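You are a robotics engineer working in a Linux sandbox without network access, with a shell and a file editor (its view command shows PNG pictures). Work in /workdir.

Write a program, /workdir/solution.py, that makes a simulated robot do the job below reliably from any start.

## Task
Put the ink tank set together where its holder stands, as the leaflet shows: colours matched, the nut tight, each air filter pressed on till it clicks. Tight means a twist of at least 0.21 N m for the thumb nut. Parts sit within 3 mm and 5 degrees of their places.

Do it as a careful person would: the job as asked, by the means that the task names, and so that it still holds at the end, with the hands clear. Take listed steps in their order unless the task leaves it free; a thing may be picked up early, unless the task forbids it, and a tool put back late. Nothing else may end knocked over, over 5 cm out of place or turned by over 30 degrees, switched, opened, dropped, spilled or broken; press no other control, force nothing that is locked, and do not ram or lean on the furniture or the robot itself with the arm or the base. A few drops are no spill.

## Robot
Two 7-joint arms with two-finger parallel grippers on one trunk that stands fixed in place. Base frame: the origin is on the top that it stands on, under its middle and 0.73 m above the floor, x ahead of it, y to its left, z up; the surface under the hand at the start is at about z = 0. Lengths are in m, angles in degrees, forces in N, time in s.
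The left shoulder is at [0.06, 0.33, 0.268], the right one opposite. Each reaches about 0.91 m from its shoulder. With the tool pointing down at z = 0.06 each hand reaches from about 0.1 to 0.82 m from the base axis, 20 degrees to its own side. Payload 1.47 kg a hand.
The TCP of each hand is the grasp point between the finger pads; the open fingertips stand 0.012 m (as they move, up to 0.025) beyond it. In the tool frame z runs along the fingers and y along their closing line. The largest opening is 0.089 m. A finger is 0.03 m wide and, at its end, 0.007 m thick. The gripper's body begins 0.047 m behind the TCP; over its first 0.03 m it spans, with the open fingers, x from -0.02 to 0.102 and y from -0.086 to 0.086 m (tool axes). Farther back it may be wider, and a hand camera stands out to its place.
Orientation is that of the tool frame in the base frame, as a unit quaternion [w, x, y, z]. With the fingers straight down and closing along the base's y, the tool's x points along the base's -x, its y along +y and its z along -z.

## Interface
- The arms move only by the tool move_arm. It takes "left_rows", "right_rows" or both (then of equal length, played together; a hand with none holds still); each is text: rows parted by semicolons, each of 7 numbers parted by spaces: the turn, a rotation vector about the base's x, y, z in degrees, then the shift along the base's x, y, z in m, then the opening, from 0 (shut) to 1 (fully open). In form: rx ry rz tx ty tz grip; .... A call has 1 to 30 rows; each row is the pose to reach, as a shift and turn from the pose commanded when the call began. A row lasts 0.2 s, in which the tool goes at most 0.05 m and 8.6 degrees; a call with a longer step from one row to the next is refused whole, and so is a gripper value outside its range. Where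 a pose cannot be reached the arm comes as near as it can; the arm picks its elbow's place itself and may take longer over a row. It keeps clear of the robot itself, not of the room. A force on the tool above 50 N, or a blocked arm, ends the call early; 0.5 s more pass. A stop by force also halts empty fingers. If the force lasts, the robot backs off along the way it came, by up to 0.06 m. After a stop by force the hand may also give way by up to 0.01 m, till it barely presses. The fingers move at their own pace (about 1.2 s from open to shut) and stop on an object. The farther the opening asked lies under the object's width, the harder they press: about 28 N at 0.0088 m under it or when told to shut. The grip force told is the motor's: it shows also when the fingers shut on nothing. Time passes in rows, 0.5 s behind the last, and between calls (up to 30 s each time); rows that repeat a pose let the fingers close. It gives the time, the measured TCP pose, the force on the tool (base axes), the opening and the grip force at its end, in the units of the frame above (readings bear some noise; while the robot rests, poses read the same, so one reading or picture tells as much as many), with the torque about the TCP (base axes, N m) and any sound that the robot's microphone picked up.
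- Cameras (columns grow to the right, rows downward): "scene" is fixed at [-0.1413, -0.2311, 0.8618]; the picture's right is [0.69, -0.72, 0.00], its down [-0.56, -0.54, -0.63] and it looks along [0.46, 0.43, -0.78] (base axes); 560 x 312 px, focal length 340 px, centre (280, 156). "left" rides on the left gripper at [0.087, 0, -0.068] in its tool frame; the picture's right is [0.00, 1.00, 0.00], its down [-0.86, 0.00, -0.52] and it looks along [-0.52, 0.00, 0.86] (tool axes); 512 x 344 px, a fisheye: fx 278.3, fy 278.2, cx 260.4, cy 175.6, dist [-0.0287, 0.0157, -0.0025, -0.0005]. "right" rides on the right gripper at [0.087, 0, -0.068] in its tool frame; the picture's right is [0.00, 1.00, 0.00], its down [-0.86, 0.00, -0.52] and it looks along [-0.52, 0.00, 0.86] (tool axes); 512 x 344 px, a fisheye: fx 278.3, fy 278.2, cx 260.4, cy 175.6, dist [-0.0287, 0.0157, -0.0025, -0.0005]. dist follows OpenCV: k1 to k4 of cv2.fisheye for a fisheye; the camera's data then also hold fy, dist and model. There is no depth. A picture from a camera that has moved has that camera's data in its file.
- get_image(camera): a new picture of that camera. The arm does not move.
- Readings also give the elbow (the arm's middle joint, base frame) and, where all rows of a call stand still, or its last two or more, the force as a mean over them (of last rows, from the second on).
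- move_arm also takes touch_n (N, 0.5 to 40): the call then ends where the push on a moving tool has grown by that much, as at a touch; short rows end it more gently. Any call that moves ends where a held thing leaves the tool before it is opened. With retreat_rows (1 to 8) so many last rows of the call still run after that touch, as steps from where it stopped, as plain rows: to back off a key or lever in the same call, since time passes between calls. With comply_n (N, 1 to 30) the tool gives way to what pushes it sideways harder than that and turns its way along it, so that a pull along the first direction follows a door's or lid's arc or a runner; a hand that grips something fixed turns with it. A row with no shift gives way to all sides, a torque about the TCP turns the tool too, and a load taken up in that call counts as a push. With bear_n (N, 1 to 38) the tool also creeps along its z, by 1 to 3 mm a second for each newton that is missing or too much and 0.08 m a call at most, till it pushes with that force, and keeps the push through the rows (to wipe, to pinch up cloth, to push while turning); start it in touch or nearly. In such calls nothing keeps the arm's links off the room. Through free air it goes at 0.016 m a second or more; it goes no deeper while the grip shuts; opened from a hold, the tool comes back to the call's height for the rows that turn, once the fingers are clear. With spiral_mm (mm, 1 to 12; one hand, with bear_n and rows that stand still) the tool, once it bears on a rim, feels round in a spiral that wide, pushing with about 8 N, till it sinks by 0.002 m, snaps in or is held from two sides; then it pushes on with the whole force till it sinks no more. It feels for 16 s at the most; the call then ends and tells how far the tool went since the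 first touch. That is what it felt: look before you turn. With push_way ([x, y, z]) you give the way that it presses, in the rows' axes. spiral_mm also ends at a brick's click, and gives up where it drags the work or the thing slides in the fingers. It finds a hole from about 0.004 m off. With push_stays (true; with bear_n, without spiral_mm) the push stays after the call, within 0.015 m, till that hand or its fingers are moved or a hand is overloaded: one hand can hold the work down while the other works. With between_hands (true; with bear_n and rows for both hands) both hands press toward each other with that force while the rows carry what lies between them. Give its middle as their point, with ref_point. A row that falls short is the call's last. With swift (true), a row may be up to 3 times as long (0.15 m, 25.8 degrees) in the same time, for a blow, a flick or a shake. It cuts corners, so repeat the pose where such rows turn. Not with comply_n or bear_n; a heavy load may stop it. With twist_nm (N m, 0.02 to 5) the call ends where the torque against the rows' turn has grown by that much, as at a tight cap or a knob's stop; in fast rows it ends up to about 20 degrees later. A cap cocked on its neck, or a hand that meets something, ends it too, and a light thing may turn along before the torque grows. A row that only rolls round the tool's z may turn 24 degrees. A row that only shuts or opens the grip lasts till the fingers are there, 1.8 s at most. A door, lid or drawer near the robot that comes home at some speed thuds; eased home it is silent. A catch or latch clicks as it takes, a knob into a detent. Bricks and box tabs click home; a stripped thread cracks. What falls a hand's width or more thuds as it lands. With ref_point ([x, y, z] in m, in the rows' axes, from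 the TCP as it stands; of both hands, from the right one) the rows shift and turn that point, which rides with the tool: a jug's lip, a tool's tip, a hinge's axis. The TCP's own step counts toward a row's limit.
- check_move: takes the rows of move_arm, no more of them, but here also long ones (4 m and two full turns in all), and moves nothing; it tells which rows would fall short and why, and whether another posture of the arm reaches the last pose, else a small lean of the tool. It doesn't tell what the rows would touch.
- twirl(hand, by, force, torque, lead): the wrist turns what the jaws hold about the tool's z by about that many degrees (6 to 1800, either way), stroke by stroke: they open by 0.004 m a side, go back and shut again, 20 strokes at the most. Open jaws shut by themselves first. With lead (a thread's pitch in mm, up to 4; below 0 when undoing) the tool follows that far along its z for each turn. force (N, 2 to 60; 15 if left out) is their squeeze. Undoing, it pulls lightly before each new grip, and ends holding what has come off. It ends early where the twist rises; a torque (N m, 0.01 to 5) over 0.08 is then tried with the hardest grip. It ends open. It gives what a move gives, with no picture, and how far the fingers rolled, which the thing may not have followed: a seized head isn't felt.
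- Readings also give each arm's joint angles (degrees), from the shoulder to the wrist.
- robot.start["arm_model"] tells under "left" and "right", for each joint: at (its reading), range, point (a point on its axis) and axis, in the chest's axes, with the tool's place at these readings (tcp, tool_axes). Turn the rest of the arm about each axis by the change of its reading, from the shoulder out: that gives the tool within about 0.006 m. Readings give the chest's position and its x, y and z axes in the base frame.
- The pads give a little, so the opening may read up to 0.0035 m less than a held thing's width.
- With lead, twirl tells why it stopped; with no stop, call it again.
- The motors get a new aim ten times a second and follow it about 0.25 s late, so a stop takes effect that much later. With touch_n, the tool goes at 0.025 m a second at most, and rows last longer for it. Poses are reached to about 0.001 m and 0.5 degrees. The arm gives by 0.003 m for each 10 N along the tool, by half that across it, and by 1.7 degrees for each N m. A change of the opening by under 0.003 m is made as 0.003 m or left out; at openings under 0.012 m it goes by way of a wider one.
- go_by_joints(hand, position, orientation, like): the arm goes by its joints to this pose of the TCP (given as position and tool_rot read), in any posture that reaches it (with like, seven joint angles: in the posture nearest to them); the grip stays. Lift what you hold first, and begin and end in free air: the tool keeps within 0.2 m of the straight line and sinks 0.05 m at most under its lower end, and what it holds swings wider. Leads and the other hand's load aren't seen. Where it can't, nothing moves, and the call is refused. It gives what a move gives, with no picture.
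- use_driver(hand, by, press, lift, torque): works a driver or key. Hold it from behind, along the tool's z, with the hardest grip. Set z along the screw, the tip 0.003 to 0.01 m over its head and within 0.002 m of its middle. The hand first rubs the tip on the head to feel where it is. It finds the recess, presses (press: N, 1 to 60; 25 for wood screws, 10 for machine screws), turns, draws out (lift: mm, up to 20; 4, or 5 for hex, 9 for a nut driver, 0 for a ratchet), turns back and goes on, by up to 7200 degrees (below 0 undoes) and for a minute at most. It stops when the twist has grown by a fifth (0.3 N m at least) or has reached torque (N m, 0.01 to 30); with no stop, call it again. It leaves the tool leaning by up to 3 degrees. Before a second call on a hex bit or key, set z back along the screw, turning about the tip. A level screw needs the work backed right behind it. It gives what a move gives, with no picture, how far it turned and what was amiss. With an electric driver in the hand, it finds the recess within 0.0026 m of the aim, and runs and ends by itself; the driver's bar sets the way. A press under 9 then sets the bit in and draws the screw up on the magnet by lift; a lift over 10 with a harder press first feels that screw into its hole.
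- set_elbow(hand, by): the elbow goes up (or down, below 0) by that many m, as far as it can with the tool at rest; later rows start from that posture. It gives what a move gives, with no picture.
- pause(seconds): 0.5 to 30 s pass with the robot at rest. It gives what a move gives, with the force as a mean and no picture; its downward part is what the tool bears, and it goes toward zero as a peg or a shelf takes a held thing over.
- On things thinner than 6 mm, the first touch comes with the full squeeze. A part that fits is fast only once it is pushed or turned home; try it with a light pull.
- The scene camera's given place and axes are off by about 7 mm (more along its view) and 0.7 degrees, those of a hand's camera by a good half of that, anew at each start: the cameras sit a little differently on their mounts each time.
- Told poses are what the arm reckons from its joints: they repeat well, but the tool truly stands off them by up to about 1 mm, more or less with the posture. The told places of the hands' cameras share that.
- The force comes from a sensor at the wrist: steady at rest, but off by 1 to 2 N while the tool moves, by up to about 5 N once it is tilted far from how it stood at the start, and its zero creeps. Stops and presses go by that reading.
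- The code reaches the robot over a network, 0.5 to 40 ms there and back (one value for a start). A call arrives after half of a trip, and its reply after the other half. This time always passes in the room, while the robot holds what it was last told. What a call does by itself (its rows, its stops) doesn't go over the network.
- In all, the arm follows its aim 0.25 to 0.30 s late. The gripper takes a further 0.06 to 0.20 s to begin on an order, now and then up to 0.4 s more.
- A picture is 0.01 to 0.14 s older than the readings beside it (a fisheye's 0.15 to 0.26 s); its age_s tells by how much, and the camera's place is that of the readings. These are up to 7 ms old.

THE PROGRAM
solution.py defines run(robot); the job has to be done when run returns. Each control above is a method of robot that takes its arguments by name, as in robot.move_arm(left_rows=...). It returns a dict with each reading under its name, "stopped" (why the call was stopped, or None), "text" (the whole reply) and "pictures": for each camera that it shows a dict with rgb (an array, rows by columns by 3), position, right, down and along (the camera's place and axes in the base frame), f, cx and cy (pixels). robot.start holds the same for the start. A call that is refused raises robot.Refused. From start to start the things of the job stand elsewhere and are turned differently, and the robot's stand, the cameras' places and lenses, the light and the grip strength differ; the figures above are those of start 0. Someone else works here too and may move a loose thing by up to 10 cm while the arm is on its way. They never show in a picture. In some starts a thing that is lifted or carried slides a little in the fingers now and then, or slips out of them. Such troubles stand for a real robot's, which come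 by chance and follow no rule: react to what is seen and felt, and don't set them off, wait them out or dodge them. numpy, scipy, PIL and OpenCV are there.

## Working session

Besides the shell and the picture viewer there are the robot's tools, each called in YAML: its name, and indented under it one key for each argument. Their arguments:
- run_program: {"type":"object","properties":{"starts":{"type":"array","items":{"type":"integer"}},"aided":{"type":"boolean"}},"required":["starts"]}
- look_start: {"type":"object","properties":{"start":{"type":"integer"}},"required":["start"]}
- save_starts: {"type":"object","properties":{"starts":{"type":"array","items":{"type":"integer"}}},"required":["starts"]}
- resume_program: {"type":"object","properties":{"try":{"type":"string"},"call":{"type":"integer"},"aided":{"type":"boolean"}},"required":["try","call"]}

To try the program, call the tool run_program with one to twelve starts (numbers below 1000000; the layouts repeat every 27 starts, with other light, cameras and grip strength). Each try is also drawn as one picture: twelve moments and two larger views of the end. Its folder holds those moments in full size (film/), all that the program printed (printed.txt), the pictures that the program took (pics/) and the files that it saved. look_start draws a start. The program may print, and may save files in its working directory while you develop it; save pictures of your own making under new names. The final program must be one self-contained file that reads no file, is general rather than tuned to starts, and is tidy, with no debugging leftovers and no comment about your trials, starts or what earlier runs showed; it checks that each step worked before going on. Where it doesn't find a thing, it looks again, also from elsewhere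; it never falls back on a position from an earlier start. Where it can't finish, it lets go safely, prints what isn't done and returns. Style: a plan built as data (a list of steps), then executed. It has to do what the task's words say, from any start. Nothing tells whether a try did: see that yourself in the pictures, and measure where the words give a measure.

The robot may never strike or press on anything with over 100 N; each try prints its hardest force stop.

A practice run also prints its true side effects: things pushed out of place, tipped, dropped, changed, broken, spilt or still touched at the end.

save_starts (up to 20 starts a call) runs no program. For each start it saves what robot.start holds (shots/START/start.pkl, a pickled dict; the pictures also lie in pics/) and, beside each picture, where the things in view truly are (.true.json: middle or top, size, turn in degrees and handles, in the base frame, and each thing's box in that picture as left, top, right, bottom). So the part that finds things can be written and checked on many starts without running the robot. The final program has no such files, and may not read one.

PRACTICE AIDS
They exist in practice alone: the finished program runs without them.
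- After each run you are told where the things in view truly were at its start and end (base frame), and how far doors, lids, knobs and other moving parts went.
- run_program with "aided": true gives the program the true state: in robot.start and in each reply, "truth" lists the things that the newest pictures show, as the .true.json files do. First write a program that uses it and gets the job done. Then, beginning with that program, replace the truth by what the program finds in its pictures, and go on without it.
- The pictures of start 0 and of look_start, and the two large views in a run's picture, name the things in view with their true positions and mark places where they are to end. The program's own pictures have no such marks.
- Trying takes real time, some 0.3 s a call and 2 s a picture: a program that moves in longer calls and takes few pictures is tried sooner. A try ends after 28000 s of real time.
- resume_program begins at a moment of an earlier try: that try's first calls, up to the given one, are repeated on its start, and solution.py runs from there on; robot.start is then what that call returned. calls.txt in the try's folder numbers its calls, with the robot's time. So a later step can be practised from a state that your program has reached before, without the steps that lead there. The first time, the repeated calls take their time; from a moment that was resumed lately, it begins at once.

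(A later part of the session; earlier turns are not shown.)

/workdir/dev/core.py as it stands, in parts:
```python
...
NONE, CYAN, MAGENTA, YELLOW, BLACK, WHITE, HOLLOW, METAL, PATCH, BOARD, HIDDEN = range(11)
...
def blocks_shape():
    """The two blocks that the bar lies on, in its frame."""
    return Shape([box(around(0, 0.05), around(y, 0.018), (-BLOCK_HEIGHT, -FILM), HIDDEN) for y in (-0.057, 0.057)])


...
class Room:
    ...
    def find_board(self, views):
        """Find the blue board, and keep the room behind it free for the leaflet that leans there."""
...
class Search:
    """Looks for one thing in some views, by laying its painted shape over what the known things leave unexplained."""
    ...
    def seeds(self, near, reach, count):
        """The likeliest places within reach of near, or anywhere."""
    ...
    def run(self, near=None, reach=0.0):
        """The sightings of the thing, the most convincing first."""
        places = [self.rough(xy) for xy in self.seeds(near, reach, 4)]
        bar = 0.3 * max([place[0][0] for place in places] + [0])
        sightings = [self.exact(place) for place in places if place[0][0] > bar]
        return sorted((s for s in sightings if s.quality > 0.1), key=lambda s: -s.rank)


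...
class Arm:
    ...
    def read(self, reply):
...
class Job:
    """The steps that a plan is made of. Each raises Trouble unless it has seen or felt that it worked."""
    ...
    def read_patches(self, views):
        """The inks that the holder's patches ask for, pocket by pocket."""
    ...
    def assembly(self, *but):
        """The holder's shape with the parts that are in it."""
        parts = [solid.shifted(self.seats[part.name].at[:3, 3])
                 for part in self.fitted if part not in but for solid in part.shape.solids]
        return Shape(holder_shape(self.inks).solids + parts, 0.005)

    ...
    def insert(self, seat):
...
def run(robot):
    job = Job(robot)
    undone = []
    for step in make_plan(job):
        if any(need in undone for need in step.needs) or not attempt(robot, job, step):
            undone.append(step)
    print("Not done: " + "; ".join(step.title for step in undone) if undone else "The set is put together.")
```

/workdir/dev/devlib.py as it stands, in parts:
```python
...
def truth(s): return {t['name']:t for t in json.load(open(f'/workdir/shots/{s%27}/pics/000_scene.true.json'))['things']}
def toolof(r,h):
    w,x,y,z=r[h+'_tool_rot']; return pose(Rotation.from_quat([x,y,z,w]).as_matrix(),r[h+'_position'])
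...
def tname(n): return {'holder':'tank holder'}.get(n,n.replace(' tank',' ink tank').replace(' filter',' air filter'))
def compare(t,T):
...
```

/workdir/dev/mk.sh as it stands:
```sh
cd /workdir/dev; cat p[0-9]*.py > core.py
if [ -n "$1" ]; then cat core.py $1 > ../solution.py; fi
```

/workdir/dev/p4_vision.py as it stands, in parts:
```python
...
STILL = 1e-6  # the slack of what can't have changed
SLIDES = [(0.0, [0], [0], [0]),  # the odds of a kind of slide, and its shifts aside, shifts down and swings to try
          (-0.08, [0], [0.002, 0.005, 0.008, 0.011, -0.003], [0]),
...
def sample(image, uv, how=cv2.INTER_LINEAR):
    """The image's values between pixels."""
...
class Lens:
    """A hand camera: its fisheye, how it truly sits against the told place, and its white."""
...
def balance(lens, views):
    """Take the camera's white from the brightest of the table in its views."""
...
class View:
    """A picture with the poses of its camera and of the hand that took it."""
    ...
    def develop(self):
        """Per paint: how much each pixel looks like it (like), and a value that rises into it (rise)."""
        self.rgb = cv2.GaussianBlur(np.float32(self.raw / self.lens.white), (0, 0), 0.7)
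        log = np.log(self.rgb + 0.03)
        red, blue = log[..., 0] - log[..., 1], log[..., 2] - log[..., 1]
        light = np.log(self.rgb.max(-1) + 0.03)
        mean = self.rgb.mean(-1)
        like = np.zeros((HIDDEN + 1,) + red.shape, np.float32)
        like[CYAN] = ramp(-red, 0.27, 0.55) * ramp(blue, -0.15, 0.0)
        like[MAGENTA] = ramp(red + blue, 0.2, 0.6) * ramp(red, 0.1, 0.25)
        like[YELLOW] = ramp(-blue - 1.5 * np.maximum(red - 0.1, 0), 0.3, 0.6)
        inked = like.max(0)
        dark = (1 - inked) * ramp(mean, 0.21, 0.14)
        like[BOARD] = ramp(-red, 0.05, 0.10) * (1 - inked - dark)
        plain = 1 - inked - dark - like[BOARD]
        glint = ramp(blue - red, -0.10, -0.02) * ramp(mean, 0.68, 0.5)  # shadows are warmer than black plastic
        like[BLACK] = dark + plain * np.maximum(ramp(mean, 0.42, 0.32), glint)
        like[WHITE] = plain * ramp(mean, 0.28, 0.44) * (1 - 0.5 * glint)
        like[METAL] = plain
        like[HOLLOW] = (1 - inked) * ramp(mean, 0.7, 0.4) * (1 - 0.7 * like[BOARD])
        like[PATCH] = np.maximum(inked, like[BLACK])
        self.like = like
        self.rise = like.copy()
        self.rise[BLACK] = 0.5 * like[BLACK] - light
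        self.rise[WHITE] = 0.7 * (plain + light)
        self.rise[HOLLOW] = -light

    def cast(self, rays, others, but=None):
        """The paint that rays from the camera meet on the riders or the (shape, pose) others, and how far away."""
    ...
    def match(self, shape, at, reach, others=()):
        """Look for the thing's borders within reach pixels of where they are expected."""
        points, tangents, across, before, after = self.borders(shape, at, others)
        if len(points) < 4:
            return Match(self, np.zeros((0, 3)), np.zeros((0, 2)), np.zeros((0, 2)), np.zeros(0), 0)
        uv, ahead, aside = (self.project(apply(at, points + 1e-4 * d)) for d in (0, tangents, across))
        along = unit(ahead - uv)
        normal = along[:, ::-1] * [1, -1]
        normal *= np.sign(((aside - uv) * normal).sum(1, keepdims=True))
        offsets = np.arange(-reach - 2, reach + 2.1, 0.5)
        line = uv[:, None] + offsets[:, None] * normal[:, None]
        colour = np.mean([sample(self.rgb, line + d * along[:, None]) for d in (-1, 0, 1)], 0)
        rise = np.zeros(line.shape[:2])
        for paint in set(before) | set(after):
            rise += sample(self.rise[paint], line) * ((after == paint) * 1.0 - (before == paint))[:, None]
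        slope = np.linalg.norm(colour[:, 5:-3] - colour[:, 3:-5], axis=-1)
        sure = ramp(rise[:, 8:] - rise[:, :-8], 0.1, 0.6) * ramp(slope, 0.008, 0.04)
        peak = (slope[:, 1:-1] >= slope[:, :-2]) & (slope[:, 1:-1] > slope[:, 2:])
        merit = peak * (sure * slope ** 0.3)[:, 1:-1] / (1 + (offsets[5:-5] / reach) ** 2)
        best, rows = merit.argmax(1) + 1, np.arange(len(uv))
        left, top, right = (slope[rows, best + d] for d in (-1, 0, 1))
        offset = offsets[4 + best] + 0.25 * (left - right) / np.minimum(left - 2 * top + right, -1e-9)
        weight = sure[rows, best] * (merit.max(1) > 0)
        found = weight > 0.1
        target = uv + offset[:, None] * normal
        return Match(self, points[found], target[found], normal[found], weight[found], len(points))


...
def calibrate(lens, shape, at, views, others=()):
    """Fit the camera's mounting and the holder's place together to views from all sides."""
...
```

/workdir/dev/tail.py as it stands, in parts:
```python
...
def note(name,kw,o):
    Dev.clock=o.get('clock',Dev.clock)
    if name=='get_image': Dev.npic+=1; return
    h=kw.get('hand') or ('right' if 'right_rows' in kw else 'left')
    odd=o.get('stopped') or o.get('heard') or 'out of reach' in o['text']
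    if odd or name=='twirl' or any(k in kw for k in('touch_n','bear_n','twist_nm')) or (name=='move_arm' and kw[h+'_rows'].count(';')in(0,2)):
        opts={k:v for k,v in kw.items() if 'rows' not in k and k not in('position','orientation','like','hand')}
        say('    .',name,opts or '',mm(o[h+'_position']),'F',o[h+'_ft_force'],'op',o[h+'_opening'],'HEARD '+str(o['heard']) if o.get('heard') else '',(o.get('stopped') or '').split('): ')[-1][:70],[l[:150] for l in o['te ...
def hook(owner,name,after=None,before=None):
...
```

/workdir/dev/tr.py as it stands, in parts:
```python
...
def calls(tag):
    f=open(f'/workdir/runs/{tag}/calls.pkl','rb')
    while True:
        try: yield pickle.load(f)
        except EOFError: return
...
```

```bash
cd /workdir; cat dev/p5_find.py dev/p2_shapes.py
```

```text
# ---------------------------------------------------------------- the room, and finding things in it

AREA = np.array([[0.02, -0.32], [0.62, 0.70]])  # the part of the table that is searched
SPOTS = np.stack(np.meshgrid(*[np.linspace(-1, 1, 28)] * 2), -1).reshape(-1, 2)
LEVEL = (0.01, 0.01, 0.002, 0.01, 0.01, 0.2)  # slack of a pose that rests flat, and of one that may lean
LEANING = (0.01, 0.01, 0.01, 0.2, 0.2, 0.2)


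def lattice(middle, reach, step):
    n = int(reach / step + 0.5)
    return middle + step * np.stack(np.meshgrid(*[np.arange(-n, n + 1)] * 2), -1).reshape(-1, 2)


def raised(xy, z):
    return np.concatenate([xy, np.broadcast_to(z, xy.shape[:-1])[..., None]], -1)


def upward(axis):
    """The shortest turn that brings an axis to point up."""
    return turn(np.cross(axis, Z) + 1e-9 * X, math.degrees(math.acos(np.clip(axis @ Z, -1, 1))))


def attitudes(up):
    """All round, the turns that bring an axis to point up."""
    return np.array([turn(Z, yaw) @ upward(up) for yaw in range(0, 360, 15)])


@dataclass(eq=False)
class Thing:
    name: str
    shape: Shape
    paint: int  # what tells it best from the ground
    ups: tuple = (Z,)  # its axes that may point up at rest
    spins: tuple = (0,)  # the turns about its own z that leave it the same
    holds: tuple = ()
    props: tuple = (0.0,)  # how high over the ground it may rest
    rights: float = 0.0  # the lean from which it safely settles upright
    at: np.ndarray = None
    doubts: int = 0  # how often it has been looked for anew on suspicion

    @property
    def is_round(self):
        return len(self.spins) > 2

    @property
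    def middle(self):
        return apply(self.at, self.shape.middle)

    def twins(self, at):
        """The poses in which it is the same as in this one; of a round thing's, the first has a level x."""
        level = heading((at[2, 1], -at[2, 0])) if self.is_round and abs(at[2, 2]) < 0.99 else 0
        return np.array([at @ pose(turn(Z, level + spin)) for spin in self.spins])

    def rested(self, rot, xy, level):
        """Its pose when turned so, with its middle over xy and its lowest point on that level."""
        lowest = min(solid.lowest(rot[2]) for solid in self.shape.bulk)
        return pose(rot, (*(xy - rot[:2] @ self.shape.middle), level - lowest))


class Room:
    """What is known to be where. Fixtures are (shape, pose) pairs."""

    def __init__(self, shoulders, things):
        foot = Shape([rod(0, 0, 0.13, (0, 0.04), HIDDEN), rod(0, 0, 0.098, (0, 0.17), HIDDEN)])
        clamp = Shape([rod(0, 0, 0.102, (0, 0.09), HIDDEN), box((-0.12, 0.071), (-0.029, 0.029), (0.085, 0.108), HIDDEN)])
        pole = Shape([rod(0, 0, 0.045, (0, 0.8), HIDDEN)])
        self.feet = [(foot, shift(*shoulder[:2])) for shoulder in shoulders]
        self.mast = [(clamp, np.eye(4)), (pole, pose(turn(Y, -14), (-0.007, 0, 0.1)))]
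        self.robot = self.feet + self.mast
        self.ground = [(Shape([box((-1, 1), (-1, 1), (-0.1, 0), WHITE)]), np.eye(4))]  # what fingertips have to shun
        self.board = None
        self.fixtures = {}
        self.things = things  # the holder, and the parts that stand loose

    def obstacles(self, *but):
        return [*self.fixtures.values(), *((t.shape, t.at) for t in self.things if t.at is not None and t not in but)]

    def others(self, *but):
        return self.robot + self.obstacles(*but)

    def inside_board(self, xy):
        """How far points lie inside the board's edge."""
        shape, at = self.board
        return (shape.high[:2] - np.abs(apply(inv(at), raised(np.asarray(xy), 0.0))[..., :2])).min(-1)

    def level(self, xy, thing):
        """The height of what the thing would rest on at these points: the table, the board or the holder."""
        level, holder = BOARD_TOP * (self.inside_board(xy) > 0), self.things[0]
        if thing is not holder and holder.at is not None:
            local = apply(inv(holder.at), raised(np.asarray(xy), 0.0))[..., :2]
            for solid in holder.shape.bulk:
                over = (np.abs(local - solid.middle[:2]) < solid.half[:2]).all(-1) & (not solid.round)
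                level = np.maximum(level, over * (holder.at[2, 3] + solid.high[2]))
        return level

    def find_board(self, views):
        """Find the blue board, and keep the room behind it free for the leaflet that leans there."""
        step = 0.002
        grid = np.stack(np.meshgrid(*[np.arange(a - 0.05, b + 0.05, step) for a, b in AREA.T]), -1)
        points = raised(grid.reshape(-1, 2), BOARD_TOP)
        blue, seen = np.zeros((2, len(points)))
        for view in views:
            uv = view.project(points)
            shown = view.lens.shows(uv) & (sample(view.backdrop(self.robot)[0], uv, cv2.INTER_NEAREST) != HIDDEN)
            weight = shown / np.linalg.norm(points - view.camera[:3, 3], axis=1) ** 3
            blue += weight * sample(view.like[BOARD], uv)
            seen += weight
        mask = np.uint8(blue > 0.5 * seen).reshape(grid.shape[:2])
        mask = cv2.morphologyEx(mask, cv2.MORPH_OPEN, np.ones((9, 9)))
        count, labels, stats, _ = cv2.connectedComponentsWithStats(mask)
        if count < 2:
            return False
        outline = cv2.boxPoints(cv2.minAreaRect(np.float32(grid[labels == 1 + stats[1:, 4].argmax()])))
        sides = sorted([outline[1] - outline[0], outline[2] - outline[1]], key=np.linalg.norm)
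        middle = outline.mean(0)
        at = pose(turn(Z, heading(sides[0] * np.sign(sides[0] @ middle))), (*middle, 0))
        half = np.linalg.norm(sides, axis=1) / 2
        local = apply(inv(at), points)[:, :2]
        edges = np.zeros((2, 2))
        for k, end in np.ndindex(2, 2):
            out = (2 * end - 1) * local[:, k] - half[k]
            strip = (np.abs(out) < 0.02) & (np.abs(local[:, 1 - k]) < half[1 - k] - 0.02) & (seen > 0)
            rings = np.int32((out[strip] + 0.02) / step)
            share = np.bincount(rings, blue[strip] / seen[strip], 20) / np.maximum(np.bincount(rings, None, 20), 1)
            edges[k, end] = (2 * end - 1) * (half[k] - 0.02 + step * ramp(share / share.max(), 0.3, 0.7).sum())
        at = at @ shift(*edges.mean(1))
        xs, ys = edges - edges.mean(1, keepdims=True)
        self.board = Shape([box(xs, ys, (-0.01, BOARD_TOP - FILM), HOLLOW), box(xs, ys, around(BOARD_TOP, FILM), BOARD)]), at
        self.ground[1:] = [(Shape([box(xs + [-0.002, 0.002], ys + [-0.002, 0.002], (-0.1, BOARD_TOP), BOARD)]), at)]
        leaflet = Shape([box((-0.005, 0.03), around(0, 0.56), (-0.01, 0.34), HIDDEN)])
        self.fixtures["leaflet"] = leaflet, at @ pose(turn(Y, 35), (xs[1] + 0.008, 0, 0))
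        return True


class Search:
    """Looks for one thing in some views, by laying its painted shape over what the known things leave unexplained."""

    def __init__(self, room, thing, views):
        self.room, self.thing, self.views, self.shape = room, thing, views, thing.shape
        self.size = np.median(self.shape.high - self.shape.low)
        self.step = self.size / 7
        self.others = room.others(thing)
        self.paints = sorted({s.paint for s in self.shape.solids} - {NONE, HIDDEN})
        self.backdrops = {view: view.backdrop(self.others, [room.board]) for view in views}

    def evidence(self, view, uv, far, paints):
        """At pixels: whether a thing that far away would show, and for each paint how much better it fits."""
        paint, depth = self.backdrops[view]
        u, v = np.moveaxis(np.int32(np.clip(uv + 0.5, 0, view.lens.size - 1)), -1, 0)
        behind = paint[v, u]
        shown = view.lens.shows(uv) & (behind != HIDDEN) & (depth[v, u] > far)
        explained = view.like[behind, v, u]
        return shown, [shown * (view.like[p, v, u] - explained) for p in paints]

    def seeds(self, near, reach, count):
        """The likeliest places within reach of near, or anywhere."""
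        grid = np.stack(np.meshgrid(*[np.arange(a, b, self.step) for a, b in AREA.T]), -1)
        votes = np.zeros(grid.shape[:2], np.float32)
        points = raised(grid, self.room.level(grid, self.thing) + self.thing.props[0] + min(0.45 * self.size, 0.025))
        for view in self.views:
            far = np.linalg.norm(points - view.camera[:3, 3], axis=-1)
            fit, = self.evidence(view, view.project(points), far, [self.thing.paint])[1]
            votes += np.maximum(fit, 0.25 * fit)
        votes = cv2.GaussianBlur(votes, (0, 0), 0.3 * self.shape.radius / self.step)
        peaks = (votes == cv2.dilate(votes, np.ones((7, 7)))) & (votes > 0.02)
        if near is not None:
            peaks &= np.linalg.norm(grid - near[:2], axis=-1) < reach
        return grid[peaks][np.argsort(-votes[peaks])[:count]]

    def rate(self, rots, middles):
        """For every turn at every place: the evidence for it, and how much of that its telling paint could give."""
        score, most = np.zeros((2, len(rots), len(middles)))
        told = score.copy()
        centre = middles.mean(0)
        for view in self.views:
            eye, spot = view.camera[:3, 3], view.project(centre)
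            if not view.lens.shows(spot, -25):
                continue
            way, far = unit(centre - eye), np.linalg.norm(centre - eye)
            across = unit(np.cross(way, view.camera[:3, 1]))
            screen = centre + self.shape.radius * 1.05 * SPOTS @ np.array([across, np.cross(way, across)])
            uv = view.project(screen) + (view.project(middles) - spot)[:, None]
            shown, fits = self.evidence(view, uv, far, self.paints)
            if shown.any():
                origins = self.shape.middle + (eye - centre) @ rots
                painted = self.shape.cast(np.float32(origins[:, None]), np.float32(unit(screen - eye) @ rots))[0]
                for paint, fit in zip(self.paints, fits):
                    cover = np.float32(painted == paint) / far
                    score += cover @ fit.T
                    if paint == self.thing.paint:
                        told += cover @ fit.T
                        most += cover @ np.float32(shown).T
        return score, told, most

    def best_near(self, rots, middle, reach, step):
        middles = raised(lattice(middle[:2], reach, step), middle[2])
        score = self.rate(rots, middles)[0]
        i, j = np.unravel_index(score.argmax(), score.shape)
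        return score[i, j], rots[i], middles[j]

    def judge(self, at):
        """The evidence for a pose, and the share of its telling paint that is there (None where it wouldn't show)."""
        score, told, most = (v.item() for v in self.rate(at[None, :3, :3], apply(at, [self.shape.middle])))
        return score, (told / most if most > 30 else None)

    def fit(self, start, slack):
        at, share = refine(self.shape, start, self.views, slack, self.others)
        score, quality = self.judge(at)
        return Sighting(at, score * (0.5 + share), quality or 0.0, share)

    def fit_flat(self, rot, xy, level):
        """Fit it as resting on a level; a pose that comes out nearly so is laid quite flat."""
        thing, shape = self.thing, self.shape
        rots = np.array([turn(Z, yaw) @ rot for yaw in (0, -3, 3, -6, 6, -10, 10)])
        _, rot, middle = self.best_near(rots, apply(thing.rested(rot, xy, level), shape.middle), 1.4 * self.step, self.step / 3)
        seen = self.fit(thing.rested(rot, middle[:2], level), LEVEL)
        yaw = Rotation.from_matrix(seen.at[:3, :3] @ rot.T).as_rotvec(degrees=True)[2]
        flat = thing.rested(turn(Z, yaw) @ rot, apply(seen.at, shape.middle)[:2], level)
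        if np.less(gap(flat, seen.at), (0.003, 5)).all():
            seen.at = flat
        return seen

    def rough(self, xy):
        """For each way of resting near a place: the evidence, the best turn and place, and the height of its prop."""
        found = []
        for up, prop in product(self.thing.ups, self.thing.props):
            rots = attitudes(up)[:1 if self.thing.is_round and abs(up[2]) > 0.9 else None]
            middle = apply(self.thing.rested(rots[0], xy, self.room.level(xy, self.thing) + prop), self.shape.middle)
            found.append((*self.best_near(rots, middle, 5 * self.step, self.step), prop))
        return sorted(found, key=lambda f: -f[0])

    def exact(self, rough):
        """The best sighting that comes of the rough ones at a place."""
        sightings = []
        for score, rot, middle, prop in rough[:3]:
            if score > 0.7 * rough[0][0]:
                levels = set(self.room.level(lattice(middle[:2], 0.02, 0.02), self.thing))
                sightings += [self.fit_flat(rot, middle[:2], level + prop) for level in levels]
        best = max(sightings, key=lambda s: s.merit)
        if best.share < (0.45 if self.thing.is_round else 0.65):
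            pivot, flat = shift(*apply(best.at, self.shape.middle)), best.at
            for axis in X, -X, Y, -Y:
                leaning = self.fit(pivot @ pose(turn(axis, 12)) @ inv(pivot) @ flat, LEANING)
                if leaning.merit > 1.05 * best.merit:
                    best = leaning
        return best

    def run(self, near=None, reach=0.0):
        """The sightings of the thing, the most convincing first."""
        places = [self.rough(xy) for xy in self.seeds(near, reach, 4)]
        bar = 0.3 * max([place[0][0] for place in places] + [0])
        sightings = [self.exact(place) for place in places if place[0][0] > bar]
        return sorted((s for s in sightings if s.quality > 0.1), key=lambda s: -s.rank)


@dataclass
class Sighting:
    at: np.ndarray
    merit: float
    quality: float  # the share of its telling paint that is there
    share: float  # the share of its borders that is there

    @property
    def rank(self):
        return self.share + 0.5 * self.quality

    @property
    def sure(self):
        return self.share > 0.45 and self.quality > 0.2

# ---------------------------------------------------------------- shapes

NONE, CYAN, MAGENTA, YELLOW, BLACK, WHITE, HOLLOW, METAL, PATCH, BOARD, HIDDEN = range(11)
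INKS = {"cyan": CYAN, "magenta": MAGENTA, "yellow": YELLOW, "black": BLACK}
FILM = 1e-4


@dataclass
class Solid:
    """A box, or a cylinder along z, between two corners."""
    low: np.ndarray
    high: np.ndarray
    paint: int
    round: bool = False

    def __post_init__(self):
        self.low, self.high = np.array(self.low, float), np.array(self.high, float)
        self.middle, self.half = (self.low + self.high) / 2, (self.high - self.low) / 2

    def enter(self, origin, way):
        """How far each ray goes till it enters (inf where it misses); coordinates come first."""
        near, far = 0.0, np.inf
        for k in [2] if self.round else range(3):
            a, b = (self.low[k] - origin[k]) / way[k], (self.high[k] - origin[k]) / way[k]
            near, far = np.maximum(near, np.minimum(a, b)), np.minimum(far, np.maximum(a, b))
        if self.round:
            x, y = origin[0] - self.middle[0], origin[1] - self.middle[1]
            a, b = way[0] ** 2 + way[1] ** 2, x * way[0] + y * way[1]
            root = np.sqrt(np.maximum(b * b - a * (x * x + y * y - self.half[0] ** 2), 0))
            near, far = np.maximum(near, (-b - root) / a), np.minimum(far, (root - b) / a)
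        return np.where(near < far, near, np.inf)

    def distance(self, points):
        d = np.abs(points - self.middle)
        if self.round:
            d = np.stack([np.hypot(d[..., 0], d[..., 1]) - self.half[0], d[..., 2] - self.half[2]], -1)
        else:
            d = d - self.half
        return np.linalg.norm(np.maximum(d, 0), axis=-1) + np.minimum(d.max(-1), 0)

    def shifted(self, by):
        return Solid(self.low + by, self.high + by, self.paint, self.round)

    def lowest(self, up):
        across = math.hypot(*up[:2]) * self.half[0] if self.round else np.abs(up[:2]) @ self.half[:2]
        return up @ self.middle - abs(up[2]) * self.half[2] - across

    def edges(self, eye, spacing):
        """Points and tangents along the edges, and along a cylinder's outline as seen from eye."""
        def spread(length, least=2):
            n = max(least, int(length / spacing + 0.37))
            return (2 * np.arange(n) + 1) / n - 1

        def ends(k):
            return (-1, 1) if self.half[k] > 2 * FILM else (0,)

        points, tangents = [], []

        def line(at, k):
            if self.half[k] > 2 * FILM:
                along = spread(2 * self.half[k])[:, None] * np.eye(3)[k]
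                points.append(at + along * max(self.half[k] - 0.001, self.half[k] / 2))
                tangents.append(np.tile(np.eye(3)[k], (len(along), 1)))

        if self.round:
            radius = self.half[0]
            a = np.pi * spread(2 * np.pi * radius, 12)
            ring = np.stack([np.cos(a), np.sin(a), 0 * a], 1)
            for end in ends(2):
                points.append(self.middle + radius * ring + end * self.half[2] * Z)
                tangents.append(np.cross(Z, ring))
            dx, dy = (eye - self.middle)[:2]
            swing = math.acos(min(1.0, radius / max(math.hypot(dx, dy), 1e-6)))
            for a in math.atan2(dy, dx) + np.array([-swing, swing]):
                line(self.middle + radius * np.array([math.cos(a), math.sin(a), 0]), 2)
        else:
            for k, i, j in ((0, 1, 2), (1, 2, 0), (2, 0, 1)):
                for u in ends(i):
                    for v in ends(j):
                        line(self.middle + self.half * (u * np.eye(3)[i] + v * np.eye(3)[j]), k)
        return np.vstack(points), np.vstack(tangents)


def box(xs, ys, zs, paint):
    low, high = np.sort([xs, ys, zs], axis=1).T
    return Solid(low, high, paint)


def rod(x, y, diameter, zs, paint):
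    r = diameter / 2
    return Solid((x - r, y - r, zs[0]), (x + r, y + r, zs[1]), paint, True)


def around(middle, width):
    return middle - width / 2, middle + width / 2


class Shape:
    """Painted solids in a thing's own frame; those as thin as a film are marks on the others."""

    def __init__(self, solids, spacing=0.003):
        self.solids, self.spacing = solids, spacing
        self.bulk = [s for s in solids if s.half.min() > 2 * FILM]
        self.low = np.min([s.low for s in solids], 0)
        self.high = np.max([s.high for s in solids], 0)
        self.middle = (self.low + self.high) / 2
        self.radius = np.linalg.norm(self.high - self.low) / 2

    def cast(self, origin, way):
        """The paint that each ray meets first, and how far away."""
        origin, way = np.moveaxis(origin, -1, 0), np.moveaxis(way, -1, 0)
        way = np.where(np.abs(way) < 1e-7, np.float32(1e-7), way)
        depth = np.full(way.shape[1:], np.inf, way.dtype)
        paint = np.zeros(way.shape[1:], int)
        for solid in self.solids:
            far = solid.enter(origin, way)
            paint[far < depth] = solid.paint
            depth = np.minimum(depth, far)
        return paint, depth

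    def distance(self, points):
        return np.min([s.distance(points) for s in self.bulk], 0)

    def edges(self, eye):
        points, tangents = zip(*(s.edges(eye, self.spacing) for s in self.solids))
        return np.vstack(points), np.vstack(tangents)


def finger_reach(opening):
    """How far the fingertips stand beyond the TCP: the linkage swings them out as it shuts."""
    return math.sqrt(0.055 ** 2 - (opening / 2 - 0.009) ** 2) - 0.030


def finger_shape(opening):
    tip, half = finger_reach(opening), opening / 2
    solids = []
    for s in (-1, 1):
        solids.append(box((-0.0175, 0.0175), (s * (half - 0.001), s * (half + 0.012)), (tip - 0.05, tip + 0.002), HIDDEN))
        solids.append(box((-0.02, 0.02), (s * half, s * (half + 0.045)), (tip - 0.1, tip - 0.032), HIDDEN))
    return Shape(solids + [box((-0.03, 0.03), (-0.06, 0.06), (-0.12, -0.045), HIDDEN)])
```

```bash
cd /workdir; sed -i "s/ or 'stops so far' in l//" dev/tail.py; cat dev/tr.py dev/st.py dev/replay.py; python dev/tr.py 013_start32 magenta_filter | head -20; grep -n -B12 -A3 "didn't shut" runs/013_start32/log.txt | cut -c1-190
```

```text
"""tr.py RUN name...: print changes of the true poses over the calls"""
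import sys,pickle
def calls(tag):
    f=open(f'/workdir/runs/{tag}/calls.pkl','rb')
    while True:
        try: yield pickle.load(f)
        except EOFError: return
if __name__=='__main__':
    last={}
    for k,(n,kw,o) in enumerate(calls(sys.argv[1])):
        if isinstance(o,dict) and o.get('truth'):
            T=o['truth']
            if isinstance(T,dict): T=T.get('things',T)
            for t in T:
                if any(all(x in t['name'] for x in w.split('_')) for w in sys.argv[2:]):
                    s=(t['centre'],t['yaw'],t['tilt'])
                    if last.get(t['name'])!=s: print(k,n,t['name'],*s); last[t['name']]=s
from devlib import *
from replay import loadcalls
class Run:
    def __init__(s,tag):
        s.L=loadcalls('/workdir/runs/'+tag); s.S=pickle.load(open(f'/tmp/st_{tag}.pkl','rb')); s.things=make_things(); s.lens={}
    def view(s,n):
        st=s.S[n-1]; h=st['hand']; pic=s.L[st['call']][2]['pictures'][h]
        if h not in s.lens: s.lens[h]=Lens(s.L[0][2]['pictures'][h])
        last=[x for x in s.S if x['hand']==h][-1]
        s.lens[h].error,s.lens[h].white=last['error'],last['white']
        v=View(pic,s.lens[h],st['tool'],st['opening']); v.st=st; return v
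"""replay.py RUNDIR [module.py]: rerun a program against calls.pkl; saves /tmp/st_<run>.pkl with the state at each look."""
import sys,os,pickle,cv2,types,copy,numpy as np
def loadcalls(d):
    L=[]; f=open(d+'/calls.pkl','rb')
    while True:
        try: n,kw,o=pickle.load(f)
        except EOFError: break
        if isinstance(o,dict):
            o['pictures']={c:dict(p,rgb=cv2.imdecode(p['rgb'],1)) for c,p in o['pictures'].items()}
        L.append((n,kw,o))
    return L
class Done(BaseException): pass
class Fake:
    class Refused(Exception): pass
    def __init__(s,L): s.L=L; s.start=L[0][2]; s.k=1
    def __getattr__(s,name):
        def f(**kw):
            if s.k>=len(s.L): raise Done('out of calls')
            n,k2,o=s.L[s.k]
            if n!=name: raise Done(f'diverged at {s.k}: {name} vs {n}')
            s.k+=1
            if isinstance(o,str): raise s.Refused(o)
            return o
        return f
if __name__=='__main__':
    d=os.path.abspath(sys.argv[1].rstrip('/')); src=sys.argv[2] if len(sys.argv)>2 else d+'/solution.py'
    text=open(src).read(); tag=os.path.basename(d)
    os.makedirs('/tmp/rp_'+tag,exist_ok=True); L=loadcalls(d); os.chdir('/tmp/rp_'+tag)
    m=types.ModuleType('sol'); sys.modules['sol']=m; exec(compile(text,src,'exec'),m.__dict__)
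    S=[]; J=[]
    oi=m.Job.__init__
    def init(s,*a): oi(s,*a); J.append(s)
    m.Job.__init__=init
    ol=m.Arm.look; fake=Fake(L)
    def look(s,*a,**k):
        before=None if s.held is None else s.held.copy()
        v=ol(s,*a,**k); j=J[0]
        S.append(dict(n=len(S)+1,call=fake.k-1,hand=s.hand,tool=s.tool.copy(),opening=s.opening,error=s.lens.error.copy(),white=s.lens.white.copy(),
            load=s.load and s.load.name,before=before,held=None if s.held is None else s.held.copy(),
            things={n:None if t.at is None else t.at.copy() for n,t in j.things.items()},fitted=[t.name for t in j.fitted],inks=j.inks,
            board=j.room.board and (j.room.board[0].high,j.room.board[1])))
        return v
    m.Arm.look=look
    try: m.run(fake)
    except Done as e: print('replay:',e)
    pickle.dump(S,open(f'/tmp/st_{tag}.pkl','wb')); print(len(S),'looks')
0 start magenta air filter [0.386, 0.06, 0.02] 129.0 0
762 move_arm magenta air filter [0.436, 0.054, 0.02] 130.0 0
802 move_arm magenta air filter [0.437, 0.054, 0.02] 130.0 0
803 move_arm magenta air filter [0.437, 0.054, 0.16] 130.0 0
804 go_by_joints magenta air filter [0.247, 0.219, 0.16] 119.0 0
807 move_arm magenta air filter [0.247, 0.219, 0.14] 118.0 0
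810 move_arm magenta air filter [0.247, 0.219, 0.133] 119.0 0
812 move_arm magenta air filter [0.248, 0.219, 0.121] 119.0 0
813 move_arm magenta air filter [0.248, 0.222, 0.121] 115.0 2
814 move_arm magenta air filter [0.246, 0.222, 0.121] 115.0 1
816 move_arm magenta air filter [0.246, 0.221, 0.121] 115.0 1
817 move_arm magenta air filter [0.247, 0.221, 0.121] 115.0 1
818 move_arm magenta air filter [0.248, 0.216, 0.121] 114.0 2
820 move_arm magenta air filter [0.248, 0.219, 0.121] 114.0 0
831 move_arm magenta air filter [0.249, 0.218, 0.121] 114.0 0
832 move_arm magenta air filter [0.249, 0.218, 0.121] 114.0 1
836 move_arm magenta air filter [0.249, 0.218, 0.12] 114.0 3
838 move_arm magenta air filter [0.248, 0.219, 0.12] 114.0 0
1030 move_arm magenta air filter [0.248, 0.219, 0.12] 113.0 0
1054 move_arm magenta air filter [0.247, 0.219, 0.12] 113.0 0
527- 743  2129     . move_arm  [249.3 261.2 154.7] F [0.9, 0.3, 1.3] op 0.0   
528- 743  2129 STEP put the magenta filter on its tank
529- 744  2130     . move_arm  [249.7 261.5 174.9] F [0.8, 0.1, 1.7] op 0.0   
530- 753  2142   search magenta filter pic 144 3 views: [385.6 60.4 9.0] tilt 0.0 yaw -5.6 q 0.99 sh 0.97
531- 753  2142   move L merit 10.0 w 0.021 up None tool [385.6 60.4 37.0] tilt 180.0 yaw -95.6 held [-0.0 -0.0 28.0]
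532- 755  2147     . move_arm  [386.0 60.5 174.7] F [1.0, 0.1, 1.3] op 0.0328   
533- 757  2148   watch pic 145 ['holder 0.54/277', 'yellow filter 0.93/68']
534- 757  2148   refine pic 145 r 0.018 d [-0.3 -0.1 0.0] rot [-0.   0.   4.6] share 1.00
535- 760  2150   refine pic 146 r 0.018 d [-0.1 -0.3 0.0] rot [-0.  0.  3.] share 0.99
536- 761  2151     . move_arm  [384.8 60.4 101.5] F [0.8, 0.4, 1.4] op 0.0328   
537- 762  2155     . move_arm {'touch_n': 5.0} [385.8 60.5 37.1] F [0.9, 0.1, 1.5] op 0.0328   
538- 763  2156     . move_arm  [385.8 60.5 37.0] F [1.0, 0.2, 1.6] op 0.0   
539: 763  2156 TROUBLE the fingers didn't shut on the magenta filter
540- 764  2157     . move_arm  [385.8 60.5 37.0] F [0.8, 0.2, 1.6] op 0.012   
541- 774  2171   search magenta filter pic 149 3 views: [435.7 54.9 9.0] tilt 0.0 yaw -1.1 q 0.99 sh 0.96
542- 783  2183   search magenta filter pic 152 3 views: [435.6 54.5 9.0] tilt 0.0 yaw -8.8 q 0.99 sh 0.98
```

```bash
cd /workdir; awk '$1>=528 && $1<=548' runs/013_start31/log.txt | cut -c1-170; cat dev/devlib.py
```

```text
 528  1012   refine pic 122 r 0.131 d [0.3 -0.0 0.1] rot [ 0.  0. -0.] share 0.63
 528  1012   seated cyan filter True 0.92
 528  1012 STEP press the cyan filter till it clicks
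 531  1016   refine pic 123 r 0.131 d [-0.0 0.5 -0.2] rot [-0.   0.  -0.1] share 0.54
 532  1018     . move_arm  [258.5 253.6 174.3] F [-0.5, 0.4, 0.1] op 0.0   
 533  1019     . move_arm  [258.4 254.6 164.0] F [-0.4, 0.4, 0.2] op 0.0   
 534  1020     . move_arm {'touch_n': 3.0} [259.9 253.2 155.3] F [-0.5, 0.4, 0.8] op 0.0  the force on the tool changed by as much as was asked; the commanded p 
 535  1021     . move_arm  [259.8 253.3 155.3] F [-0.5, 0.3, 0.3] op 0.0   
 536  1023     . move_arm  [259.6 253.3 155.2] F [-1.1, 0.8, 4.0] op 0.0   
 537  1024     . move_arm  [259.7 253.2 155.0] F [-0.5, 0.8, 7.4] op 0.0   
 538  1025     . move_arm  [260.1 253.1 154.9] F [-3.0, 2.0, 12.0] op 0.0   
 539  1026     . move_arm  [260.2 253.3 154.8] F [-2.4, 1.4, 15.1] op 0.0   
 540  1027     . move_arm  [259.8 253.3 154.6] F [-3.2, 1.8, 17.2] op 0.0   
 541  1028     . move_arm  [260.1 253.6 154.5] F [-3.6, 0.8, 20.6] op 0.0   
 542  1030     . move_arm  [260.1 253.7 154.3] F [-2.6, 0.2, 23.5] op 0.0   
 543  1031     . move_arm  [260.5 253.3 154.1] F [-1.2, 0.4, 1.1] op 0.0 HEARD snap the force on the tool passed its limit at 50 N (the readings are from  ['stops so far:
 543  1031 STEP put the magenta filter on its tank
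from core import *
import pickle,json
from PIL import Image
np.set_printoptions(precision=4,suppress=True,linewidth=200)
def truth(s): return {t['name']:t for t in json.load(open(f'/workdir/shots/{s%27}/pics/000_scene.true.json'))['things']}
def toolof(r,h):
    w,x,y,z=r[h+'_tool_rot']; return pose(Rotation.from_quat([x,y,z,w]).as_matrix(),r[h+'_position'])
def whiten(lens,views):
    px=[]
    for v in views:
        u,w=np.meshgrid(np.arange(0,512,3),np.arange(0,220,3))
        g=v.on_level(u,w,0.0)
        ok=(g[...,0]>0.08)&(g[...,0]<0.5)&(g[...,1]>-0.3)&(g[...,1]<0.7)
        px.append(v.raw[w[ok],u[ok]])
    px=np.vstack(px).astype(float); lum=px.sum(1)
    level=np.percentile(lum,92)
    top=px[(lum>np.percentile(lum,80))&(px.max(1)<250)]
    c=np.median(top/top.sum(1,keepdims=True),0)
    lens.white=c*level
def loadviews(f):
    L=pickle.load(open(f,'rb')); lens={}; V=[]
    for e in L:
        h=e['cam']
        if h not in lens: lens[h]=Lens(e['pic'])
        v=View(e['pic'],lens[h],toolof(e['read'],h),e['read'][h+'_opening']); v.hand=h; v.tag=e['tag']; V.append(v)
    for h in lens:
        vs=[v for v in V if v.hand==h]
        whiten(lens[h],[v for v in vs if v.tag=='survey'] or vs)
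        for v in vs: v.develop()
    return V,lens
def draw(v,items,scale=3,crop=None,matches=()):
    im=np.uint8(np.clip(v.raw/v.lens.white*230,0,255))
    im=cv2.resize(im,None,fx=scale,fy=scale,interpolation=cv2.INTER_CUBIC)
    for sh,at in items:
        p=v.borders(sh,at)[0]
        for u in v.project(apply(at,p)) if len(p) else []:
            cv2.circle(im,tuple(np.int32((u+0.5)*scale)),1,(255,0,0),-1)
    for m in matches:
        for u in m.target: cv2.circle(im,tuple(np.int32((u+0.5)*scale)),1,(0,255,0),-1)
    if crop is not None:
        c,(w,h)=crop; u=np.int32((v.project(np.array(c))+.5)*scale)
        u=np.clip(u,-2000,3000); M=np.float32([[1,0,w/2-u[0]],[0,1,h/2-u[1]]]); im=cv2.warpAffine(im,M,(w,h))
    return im
def sheet(ims,n,f):
    h=max(i.shape[0] for i in ims); w=max(i.shape[1] for i in ims)
    W=np.zeros((h*-(-len(ims)//n),w*n,3),np.uint8)
    for k,i in enumerate(ims): W[h*(k//n):h*(k//n)+i.shape[0],w*(k%n):w*(k%n)+i.shape[1]]=i
    Image.fromarray(W).save(f)
def classmap(v):
    pal=np.array([[0,0,0],[0,255,255],[255,0,255],[255,255,0],[255,0,0],[200,200,200]],float)
    im=np.tensordot(v.like[:6].transpose(1,2,0),pal,1)+v.like[BOARD][...,None]*[0,40,120]
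    return np.uint8(np.clip(im,0,255))

import os
def truepose(t):
    """pose of an upright truth entry in my frames"""
    return pose(turn(Z,t['yaw']+90),[*t['centre'][:2],t['foot_top_z'][0]])
def calviews(s):
    errs=pickle.load(open('/workdir/dev/errs2.pkl','rb'))[0]
    V,lens=loadviews(f'/workdir/runs/006_start{s}/log.pkl')
    for h in lens:
        if (s,h) in errs: lens[h].error=np.array(errs[s,h])
    return V,lens
SETS=(0,4,7,8,11,13,14,15,16,17,24,26)
def mkthings(): return list(make_things().values())
def tname(n): return {'holder':'tank holder'}.get(n,n.replace(' tank',' ink tank').replace(' filter',' air filter'))
def compare(t,T):
    tr=T.get(tname(t.name))
    if tr is None or t.at is None: return 'missing'
    off={'holder':[0.002,0,0.055]}.get(t.name,[0,0,.05] if 'tank' in t.name else [0,0,.005] if 'bar' in t.name else [0,0,.014] if 'nut' in t.name else [0,0,.0105])
    d=(apply(t.at,off)-tr['centre'])*1000; tl=tilt_of(t.at)-tr['tilt']
    yaw=(heading(t.at[:3,0])-tr['yaw']-90+180)%360-180 if not t.is_round and tr['tilt']<45 else 0
    if 'bar' in t.name: yaw=(yaw+90)%180-90
    bad=np.abs(d).max()>2.5 or abs(tl)>5 or abs(yaw)>3
    return ('BAD ' if bad else '')+'d%s tilt %.0f(%+.0f) yaw%+.0f'%(d.round(1).tolist(),tr['tilt'],tl,yaw)
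```

```bash
cd /workdir; ls runs/013_start31; python - <<'E'
import sys; sys.path.insert(0,'dev')
from tr import calls
for k,(n,kw,o) in enumerate(calls('013_start31')):
    if k in(543,): print(o['text'][:900])
E
grep -h -B1 "HEARD snap" runs/013_start*/log.txt | grep -v HEARD | grep -o "F \[[^]]*\]" | tr -d 'F[] ' | awk -F, '{printf "%s ", $3}'; echo; grep -h "HEARD snap" runs/013_start*/log.txt | grep -o "F \[[^]]*\]" | tr -d 'F[] ' | awk -F, '{printf "%s ", $3}'; echo; grep -h "HEARD" runs/013_start*/log.txt | grep -o "HEARD [a-z ]*" | sort | uniq -c
```

```text
calls.pkl
calls.txt
film
film.png
log.txt
pics
printed.txt
solution.py
clock: 1031.1
left_position: [0.2605, 0.2533, 0.1541]
left_tool_rot: [0.004, 0.932, 0.362, 0.004]
left_ft_force: [-1.2, 0.4, 1.1]
left_mean force: [-1.5, 0.82, 26.52]
left_wrist_torque: [-0.06, -0.05, -0.01]
left_opening: 0.0
left_grip_force: 22.0
left_joint angles: [21.0, -53.7, -0.1, 170.2, 0.0, 62.8, 63.5]
left_elbow: [-0.1309, 0.403, 0.4839]
right_position: [0.3283, -0.5551, 0.3]
right_tool_rot: [-0.002, 0.94, -0.341, 0.001]
right_ft_force: [-0.2, -0.5, 0.4]
right_mean force: [-0.17, -0.48, 0.37]
right_wrist_torque: [0.08, -0.02, 0.01]
right_opening: 0.0888
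right_grip_force: 0.1
right_joint angles: [-36.9, -25.2, -2.6, 129.3, -1.0, 75.9, 0.8]
right_elbow: [-0.0029, -0.2861, 0.556]
left joints allow a turn about the tool's z of: [300.0, -170.0]
chest position: [-0.0, -0.0001, 0.2679]
chest axes: [[1.0, 0.0, 0.0], [0.0, 1.0, 0.0], [0.0, 0.0, 1.0]]
heard: snap
stops so far: 1, the harde
27.3 32.0 27.0 29.2 16.4 22.7 19.1 23.5 26.4 16.5 14.4 20.5 20.5 20.5 24.4 12.7 12.6 12.6 22.5 16.0 15.5 38.3 15.0 12.6 12.1 22.6 11.8 15.0 12.8 12.3 18.6 22.3 15.2 25.6 15.3 25.5 23.3 12.6 16.7 
30.7 32.5 29.5 32.6 19.2 26.1 23.6 1.1 30.8 19.9 16.0 25.3 24.1 23.7 27.3 15.7 15.2 15.8 25.9 18.9 18.8 -0.4 18.8 16.1 15.6 25.6 16.0 19.9 16.1 15.6 23.0 26.3 19.7 28.7 19.3 30.7 26.3 15.8 19.7 
     38 HEARD snap  
      1 HEARD snap the force on the tool passed its limit at 
      8 HEARD thud the held thing left the tool
```

```bash
cd /workdir; python - <<'E'
import sys; sys.path.insert(0,'dev')
from tr import calls
for k,(n,kw,o) in enumerate(calls('013_start31')):
    if k in(543,): print(o['text'][880:1500])
E
grep -B16 -A3 "F \[[-0-9., ]*-0.4\] op [0-9.]* HEARD snap" runs/013_start*/log.txt | cut -c1-170 | head -40
```

```text
so far: 1, the hardest at 50 N
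stopped in row 3 (left hand): the force on the tool passed its limit at 50 N (the readings are from after the stop); the commanded pose is now the measured one
runs/013_start35/log.txt- 742  2187     . move_arm  [260.7 139.2 174.1] F [-0.2, -1.0, -0.5] op 0.0   
runs/013_start35/log.txt- 743  2188     . move_arm  [262.6 139.4 164.0] F [-0.3, -1.1, -0.4] op 0.0   
runs/013_start35/log.txt- 744  2189     . move_arm {'touch_n': 3.0} [262.9 139.1 155.9] F [-0.5, -0.8, 0.7] op 0.0  the force on the tool changed by as much as was asked;
runs/013_start35/log.txt- 745  2190     . move_arm  [262.9 139.2 156.0] F [-0.2, -1.3, -0.2] op 0.0   
runs/013_start35/log.txt- 746  2191     . move_arm  [263.1 138.9 155.7] F [-1.1, -0.4, 3.5] op 0.0   
runs/013_start35/log.txt- 747  2192     . move_arm  [263.2 138.8 155.6] F [-1.6, 0.2, 7.3] op 0.0   
runs/013_start35/log.txt- 748  2194     . move_arm  [263.2 138.7 155.5] F [-1.6, 0.4, 10.8] op 0.0   
runs/013_start35/log.txt- 749  2195     . move_arm  [263.4 138.7 155.3] F [-1.6, 0.8, 14.5] op 0.0   
runs/013_start35/log.txt- 750  2196     . move_arm  [263.5 138.5 155.2] F [-2.1, 1.1, 16.5] op 0.0   
runs/013_start35/log.txt- 751  2197     . move_arm  [263.5 138.8 155.1] F [-1.5, 0.3, 19.2] op 0.0   
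runs/013_start35/log.txt- 752  2198     . move_arm  [263.5 138.5 155.0] F [-1.8, 0.7, 22.7] op 0.0   
runs/013_start35/log.txt- 753  2200     . move_arm  [264.3 138.5 154.7] F [-0.7, -0.3, 24.4] op 0.0   
runs/013_start35/log.txt- 754  2201     . move_arm  [264.4 138.3 154.5] F [-1.0, 0.5, 27.3] op 0.0   
runs/013_start35/log.txt- 755  2202     . move_arm  [264.7 138.6 154.5] F [-2.5, 0.2, 31.2] op 0.0   
runs/013_start35/log.txt- 756  2203     . move_arm  [264.7 138.0 154.4] F [-3.0, 1.8, 35.4] op 0.0   
runs/013_start35/log.txt- 757  2204     . move_arm  [264.7 138.6 154.4] F [-2.7, 0.4, 38.3] op 0.0   
runs/013_start35/log.txt: 758  2205     . move_arm  [262.6 139.2 155.7] F [-0.2, -1.2, -0.4] op 0.0 HEARD snap  
runs/013_start35/log.txt- 758  2205 STEP put the black filter on its tank
runs/013_start35/log.txt- 759  2206     . move_arm  [262.7 139.1 174.4] F [-0.1, -1.2, -0.4] op 0.0   
runs/013_start35/log.txt- 768  2218   search black filter pic 143 3 views: [406.9 -99.9 9.0] tilt 0.0 yaw 0.0 q 0.42 sh 0.97
```

```bash
cd /workdir; tail -3 runs/013_start38/log.txt | cut -c1-200; cat runs/013_start38/printed.txt | tail -5; /usr/bin/time -v python dev/replay.py runs/013_start38 2>&1 | egrep "replay|looks|Maximum res|Elapsed|Error|Trace" ; tail -4 /tmp/rp_013_start38/log.txt | cut -c1-200; dmesg 2>/dev/null | tail -3; cat /sys/fs/cgroup/memory.events 2>/dev/null; cat /sys/fs/cgroup/memory.peak /sys/fs/cgroup/memory.max 2>/dev/null
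```

```text
  43    58   calibrate [260.2 174.9 9.0] tilt 0.0 yaw -0.2 share 0.83 [1.9 -0.4 -4.9 0.0 2.7 1.5]
  43    58   calibrate [280.3 174.9 9.0] tilt 0.0 yaw 179.8 share 0.61 [1.9 -0.4 -4.9 -0.2 2.4 1.3]
  43    58   inks (1, 2, 3, 4)tail: cannot open '/tmp/rp_013_start38/log.txt' for reading: No such file or directory
```

```bash
cd /workdir/dev; python - <<'E'
s=open('p4_vision.py').read()
s=s.replace('''        """Per paint: how much each pixel looks like it (like), and a value that rises into it (rise)."""''','''        """Work out for each paint how much each pixel looks like it."""''')
s=s.replace('''        light = np.log(self.rgb.max(-1) + 0.03)
        mean =''','''        self.light = np.log(self.rgb.max(-1) + 0.03)
        mean =''')
s=s.replace('''        self.like = like
        self.rise = like.copy()
        self.rise[BLACK] = 0.5 * like[BLACK] - light
        self.rise[WHITE] = 0.7 * (plain + light)
        self.rise[HOLLOW] = -light
''','''        self.like = like

    def rise(self, paint, uv):
        """A value that rises where the picture goes over into that paint."""
        paint, by_look, by_light = RISES.get(paint, (paint, 1.0, 0.0))
        return by_look * sample(self.like[paint], uv) + by_light * sample(self.light, uv)
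''')
s=s.replace("rise += sample(self.rise[paint], line) *","rise += self.rise(paint, line) *")
s=s.replace('''SLIDES = [''','''RISES = {BLACK: (BLACK, 0.5, -1.0), WHITE: (METAL, 0.7, 0.7), HOLLOW: (HOLLOW, 0.0, -1.0)}
SLIDES = [''')
open('p4_vision.py','w').write(s)
E
sh mk.sh; cat > t_seed.py <<'E'
"""t_seed.py RUN...: survey replay; rank of the true seed and result per thing"""
import sys
from devlib import *
from replay import loadcalls
from tr import calls
def surveyviews(tag,n=14):
    V=[]; last=None; start=None
    for name,kw,o in calls(tag):
        if name=='start': start=o; p=dict(o['pictures']['left']); p['rgb']=cv2.imdecode(p['rgb'],1); lens=Lens(p)
        if name=='get_image':
            p=dict(o['pictures']['left']); p['rgb']=cv2.imdecode(p['rgb'],1)
            V.append(View(p,lens,toolof(last,'left'),last['left_opening']))
            if len(V)==n: break
        elif isinstance(o,dict): last=o
    for p in start['pictures'].values(): p['rgb']=cv2.imdecode(p['rgb'],1)
    return start,lens,V
class R:
    class Refused(Exception): pass
def setup(tag):
    start,lens,V=surveyviews(tag); r=R(); r.start=start
    job=Job(r); job.arm=job.arms[0]; job.arm.lens=lens
    balance(lens,V[:10]); job.room.find_board(V[:10])
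    job.holder.at=Search(job.room,job.holder,V[:10]).run()[0].at
    for v in V[10:]: v.develop()
    job.calibrate(V[10:]); job.inks=job.read_patches(V[10:]); job.holder.shape=job.assembly(); job.room.find_board(V)
    return job,V
if __name__=='__main__':
  for tag in sys.argv[1:]:
    s=int(tag.split('start')[1]); T=truth(s); job,V=setup(tag); out=[]
    for t in list(job.things.values())[1:]:
        S=Search(job.room,t,V); tr=T.get(tname(t.name))
        sd=S.seeds(None,0,30)
        rank=-1
        if tr:
            d=np.linalg.norm(sd-tr['centre'][:2],axis=1); rank=int(np.flatnonzero(d<t.shape.radius*.8)[0]) if (d<t.shape.radius*.8).any() else 99
        r=S.run(); t.at=r[0].at if r else None
        if len(t.props)>1 and r and t.at[2,3]>0.015: job.room.fixtures['blocks']=blocks_shape(),t.at
        c=compare(t,T)
        if rank>0 or c[0] in 'Bm' or not r[0].sure: out.append('%s rank %d %s %s'%(t.name,rank,c,r and 'sh %.2f q %.2f'%(r[0].share,r[0].quality)))
    print(tag,'|'.join(out),flush=True)
E
export OMP_NUM_THREADS=1 OPENBLAS_NUM_THREADS=1; ls ../runs | grep "^01[23]" > /tmp/tags; time (cat /tmp/tags | xargs -P2 -n8 python t_seed.py 2>&1 | cut -c1-400)
```

```text
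012_start0 black filter rank 1 d[1.3, 1.5, -0.5] tilt 0(+0) yaw+0 sh 0.96 q 0.40
013_start35 cyan filter rank 0 BAD d[-1.2, -0.7, 2.8] tilt 0(+0) yaw+0 sh 0.70 q 0.55|yellow filter rank 0 BAD d[293.3, 469.0, 8.5] tilt 0(+0) yaw+0 sh 0.00 q 0.21
012_start3 black filter rank 1 d[1.0, -0.1, -0.5] tilt 0(+0) yaw+0 sh 0.99 q 0.68
013_start38 black tank rank 0 BAD d[0.7, 2.6, -0.3] tilt 90(-0) yaw+0 sh 0.64 q 0.67|black filter rank 5 BAD d[-208.9, 698.9, -5.1] tilt 0(+90) yaw+0 sh 0.45 q 0.45
012_start9 clamp bar rank 1 d[-0.6, -0.1, -0.7] tilt 0(+0) yaw-0 sh 0.79 q 0.98|black filter rank 1 d[-0.1, -0.9, -0.5] tilt 0(+0) yaw+0 sh 0.96 q 0.75
013_start40 
013_start28 thumb nut rank 0 d[-0.1, -0.4, 0.0] tilt 0(+0) yaw+0 sh 0.93 q 0.17|black filter rank 1 BAD d[-308.1, 156.5, -14.5] tilt 0(+0) yaw+0 sh 0.23 q 0.23
013_start41 black filter rank 3 d[-0.8, -1.4, -0.5] tilt 0(+0) yaw+0 sh 0.83 q 0.51
013_start29 black tank rank 0 BAD d[1.5, -0.8, -33.4] tilt 0(+90) yaw+11 sh 0.24 q 0.46|black filter rank 1 d[0.1, -0.0, -0.5] tilt 0(+0) yaw+0 sh 0.96 q 0.60
013_start42 thumb nut rank 0 BAD d[-0.8, 2.6, 0.0] tilt 0(+0) yaw+0 sh 0.79 q 0.66|black filter rank 2 d[-2.2, 1.1, -0.5] tilt 0(+0) yaw+0 sh 0.77 q 0.21
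013_start31 cyan filter rank 0 BAD d[-1.1, 3.6, 0.5] tilt 90(+90) yaw+0 sh 0.62 q 0.68|black filter rank 1 d[-0.3, -0.0, -0.5] tilt 0(+0) yaw+0 sh 0.98 q 0.73
013_start43 black filter rank 1 d[-0.3, 0.2, -0.5] tilt 0(+0) yaw+0 sh 0.97 q 0.32
013_start32 black tank rank 0 BAD d[-0.8, -1.2, -0.0] tilt 0(+0) yaw+179 sh 0.57 q 0.56
013_start44 black filter rank 3 BAD d[-33.0, 686.9, -17.3] tilt 0(+99) yaw+0 sh 0.47 q 0.45
013_start33 black filter rank 1 d[0.1, -0.4, -0.2] tilt 0(+0) yaw+0 sh 0.90 q 0.25
real	4m25.651s
user	8m41.366s
sys	0m1.096s
```

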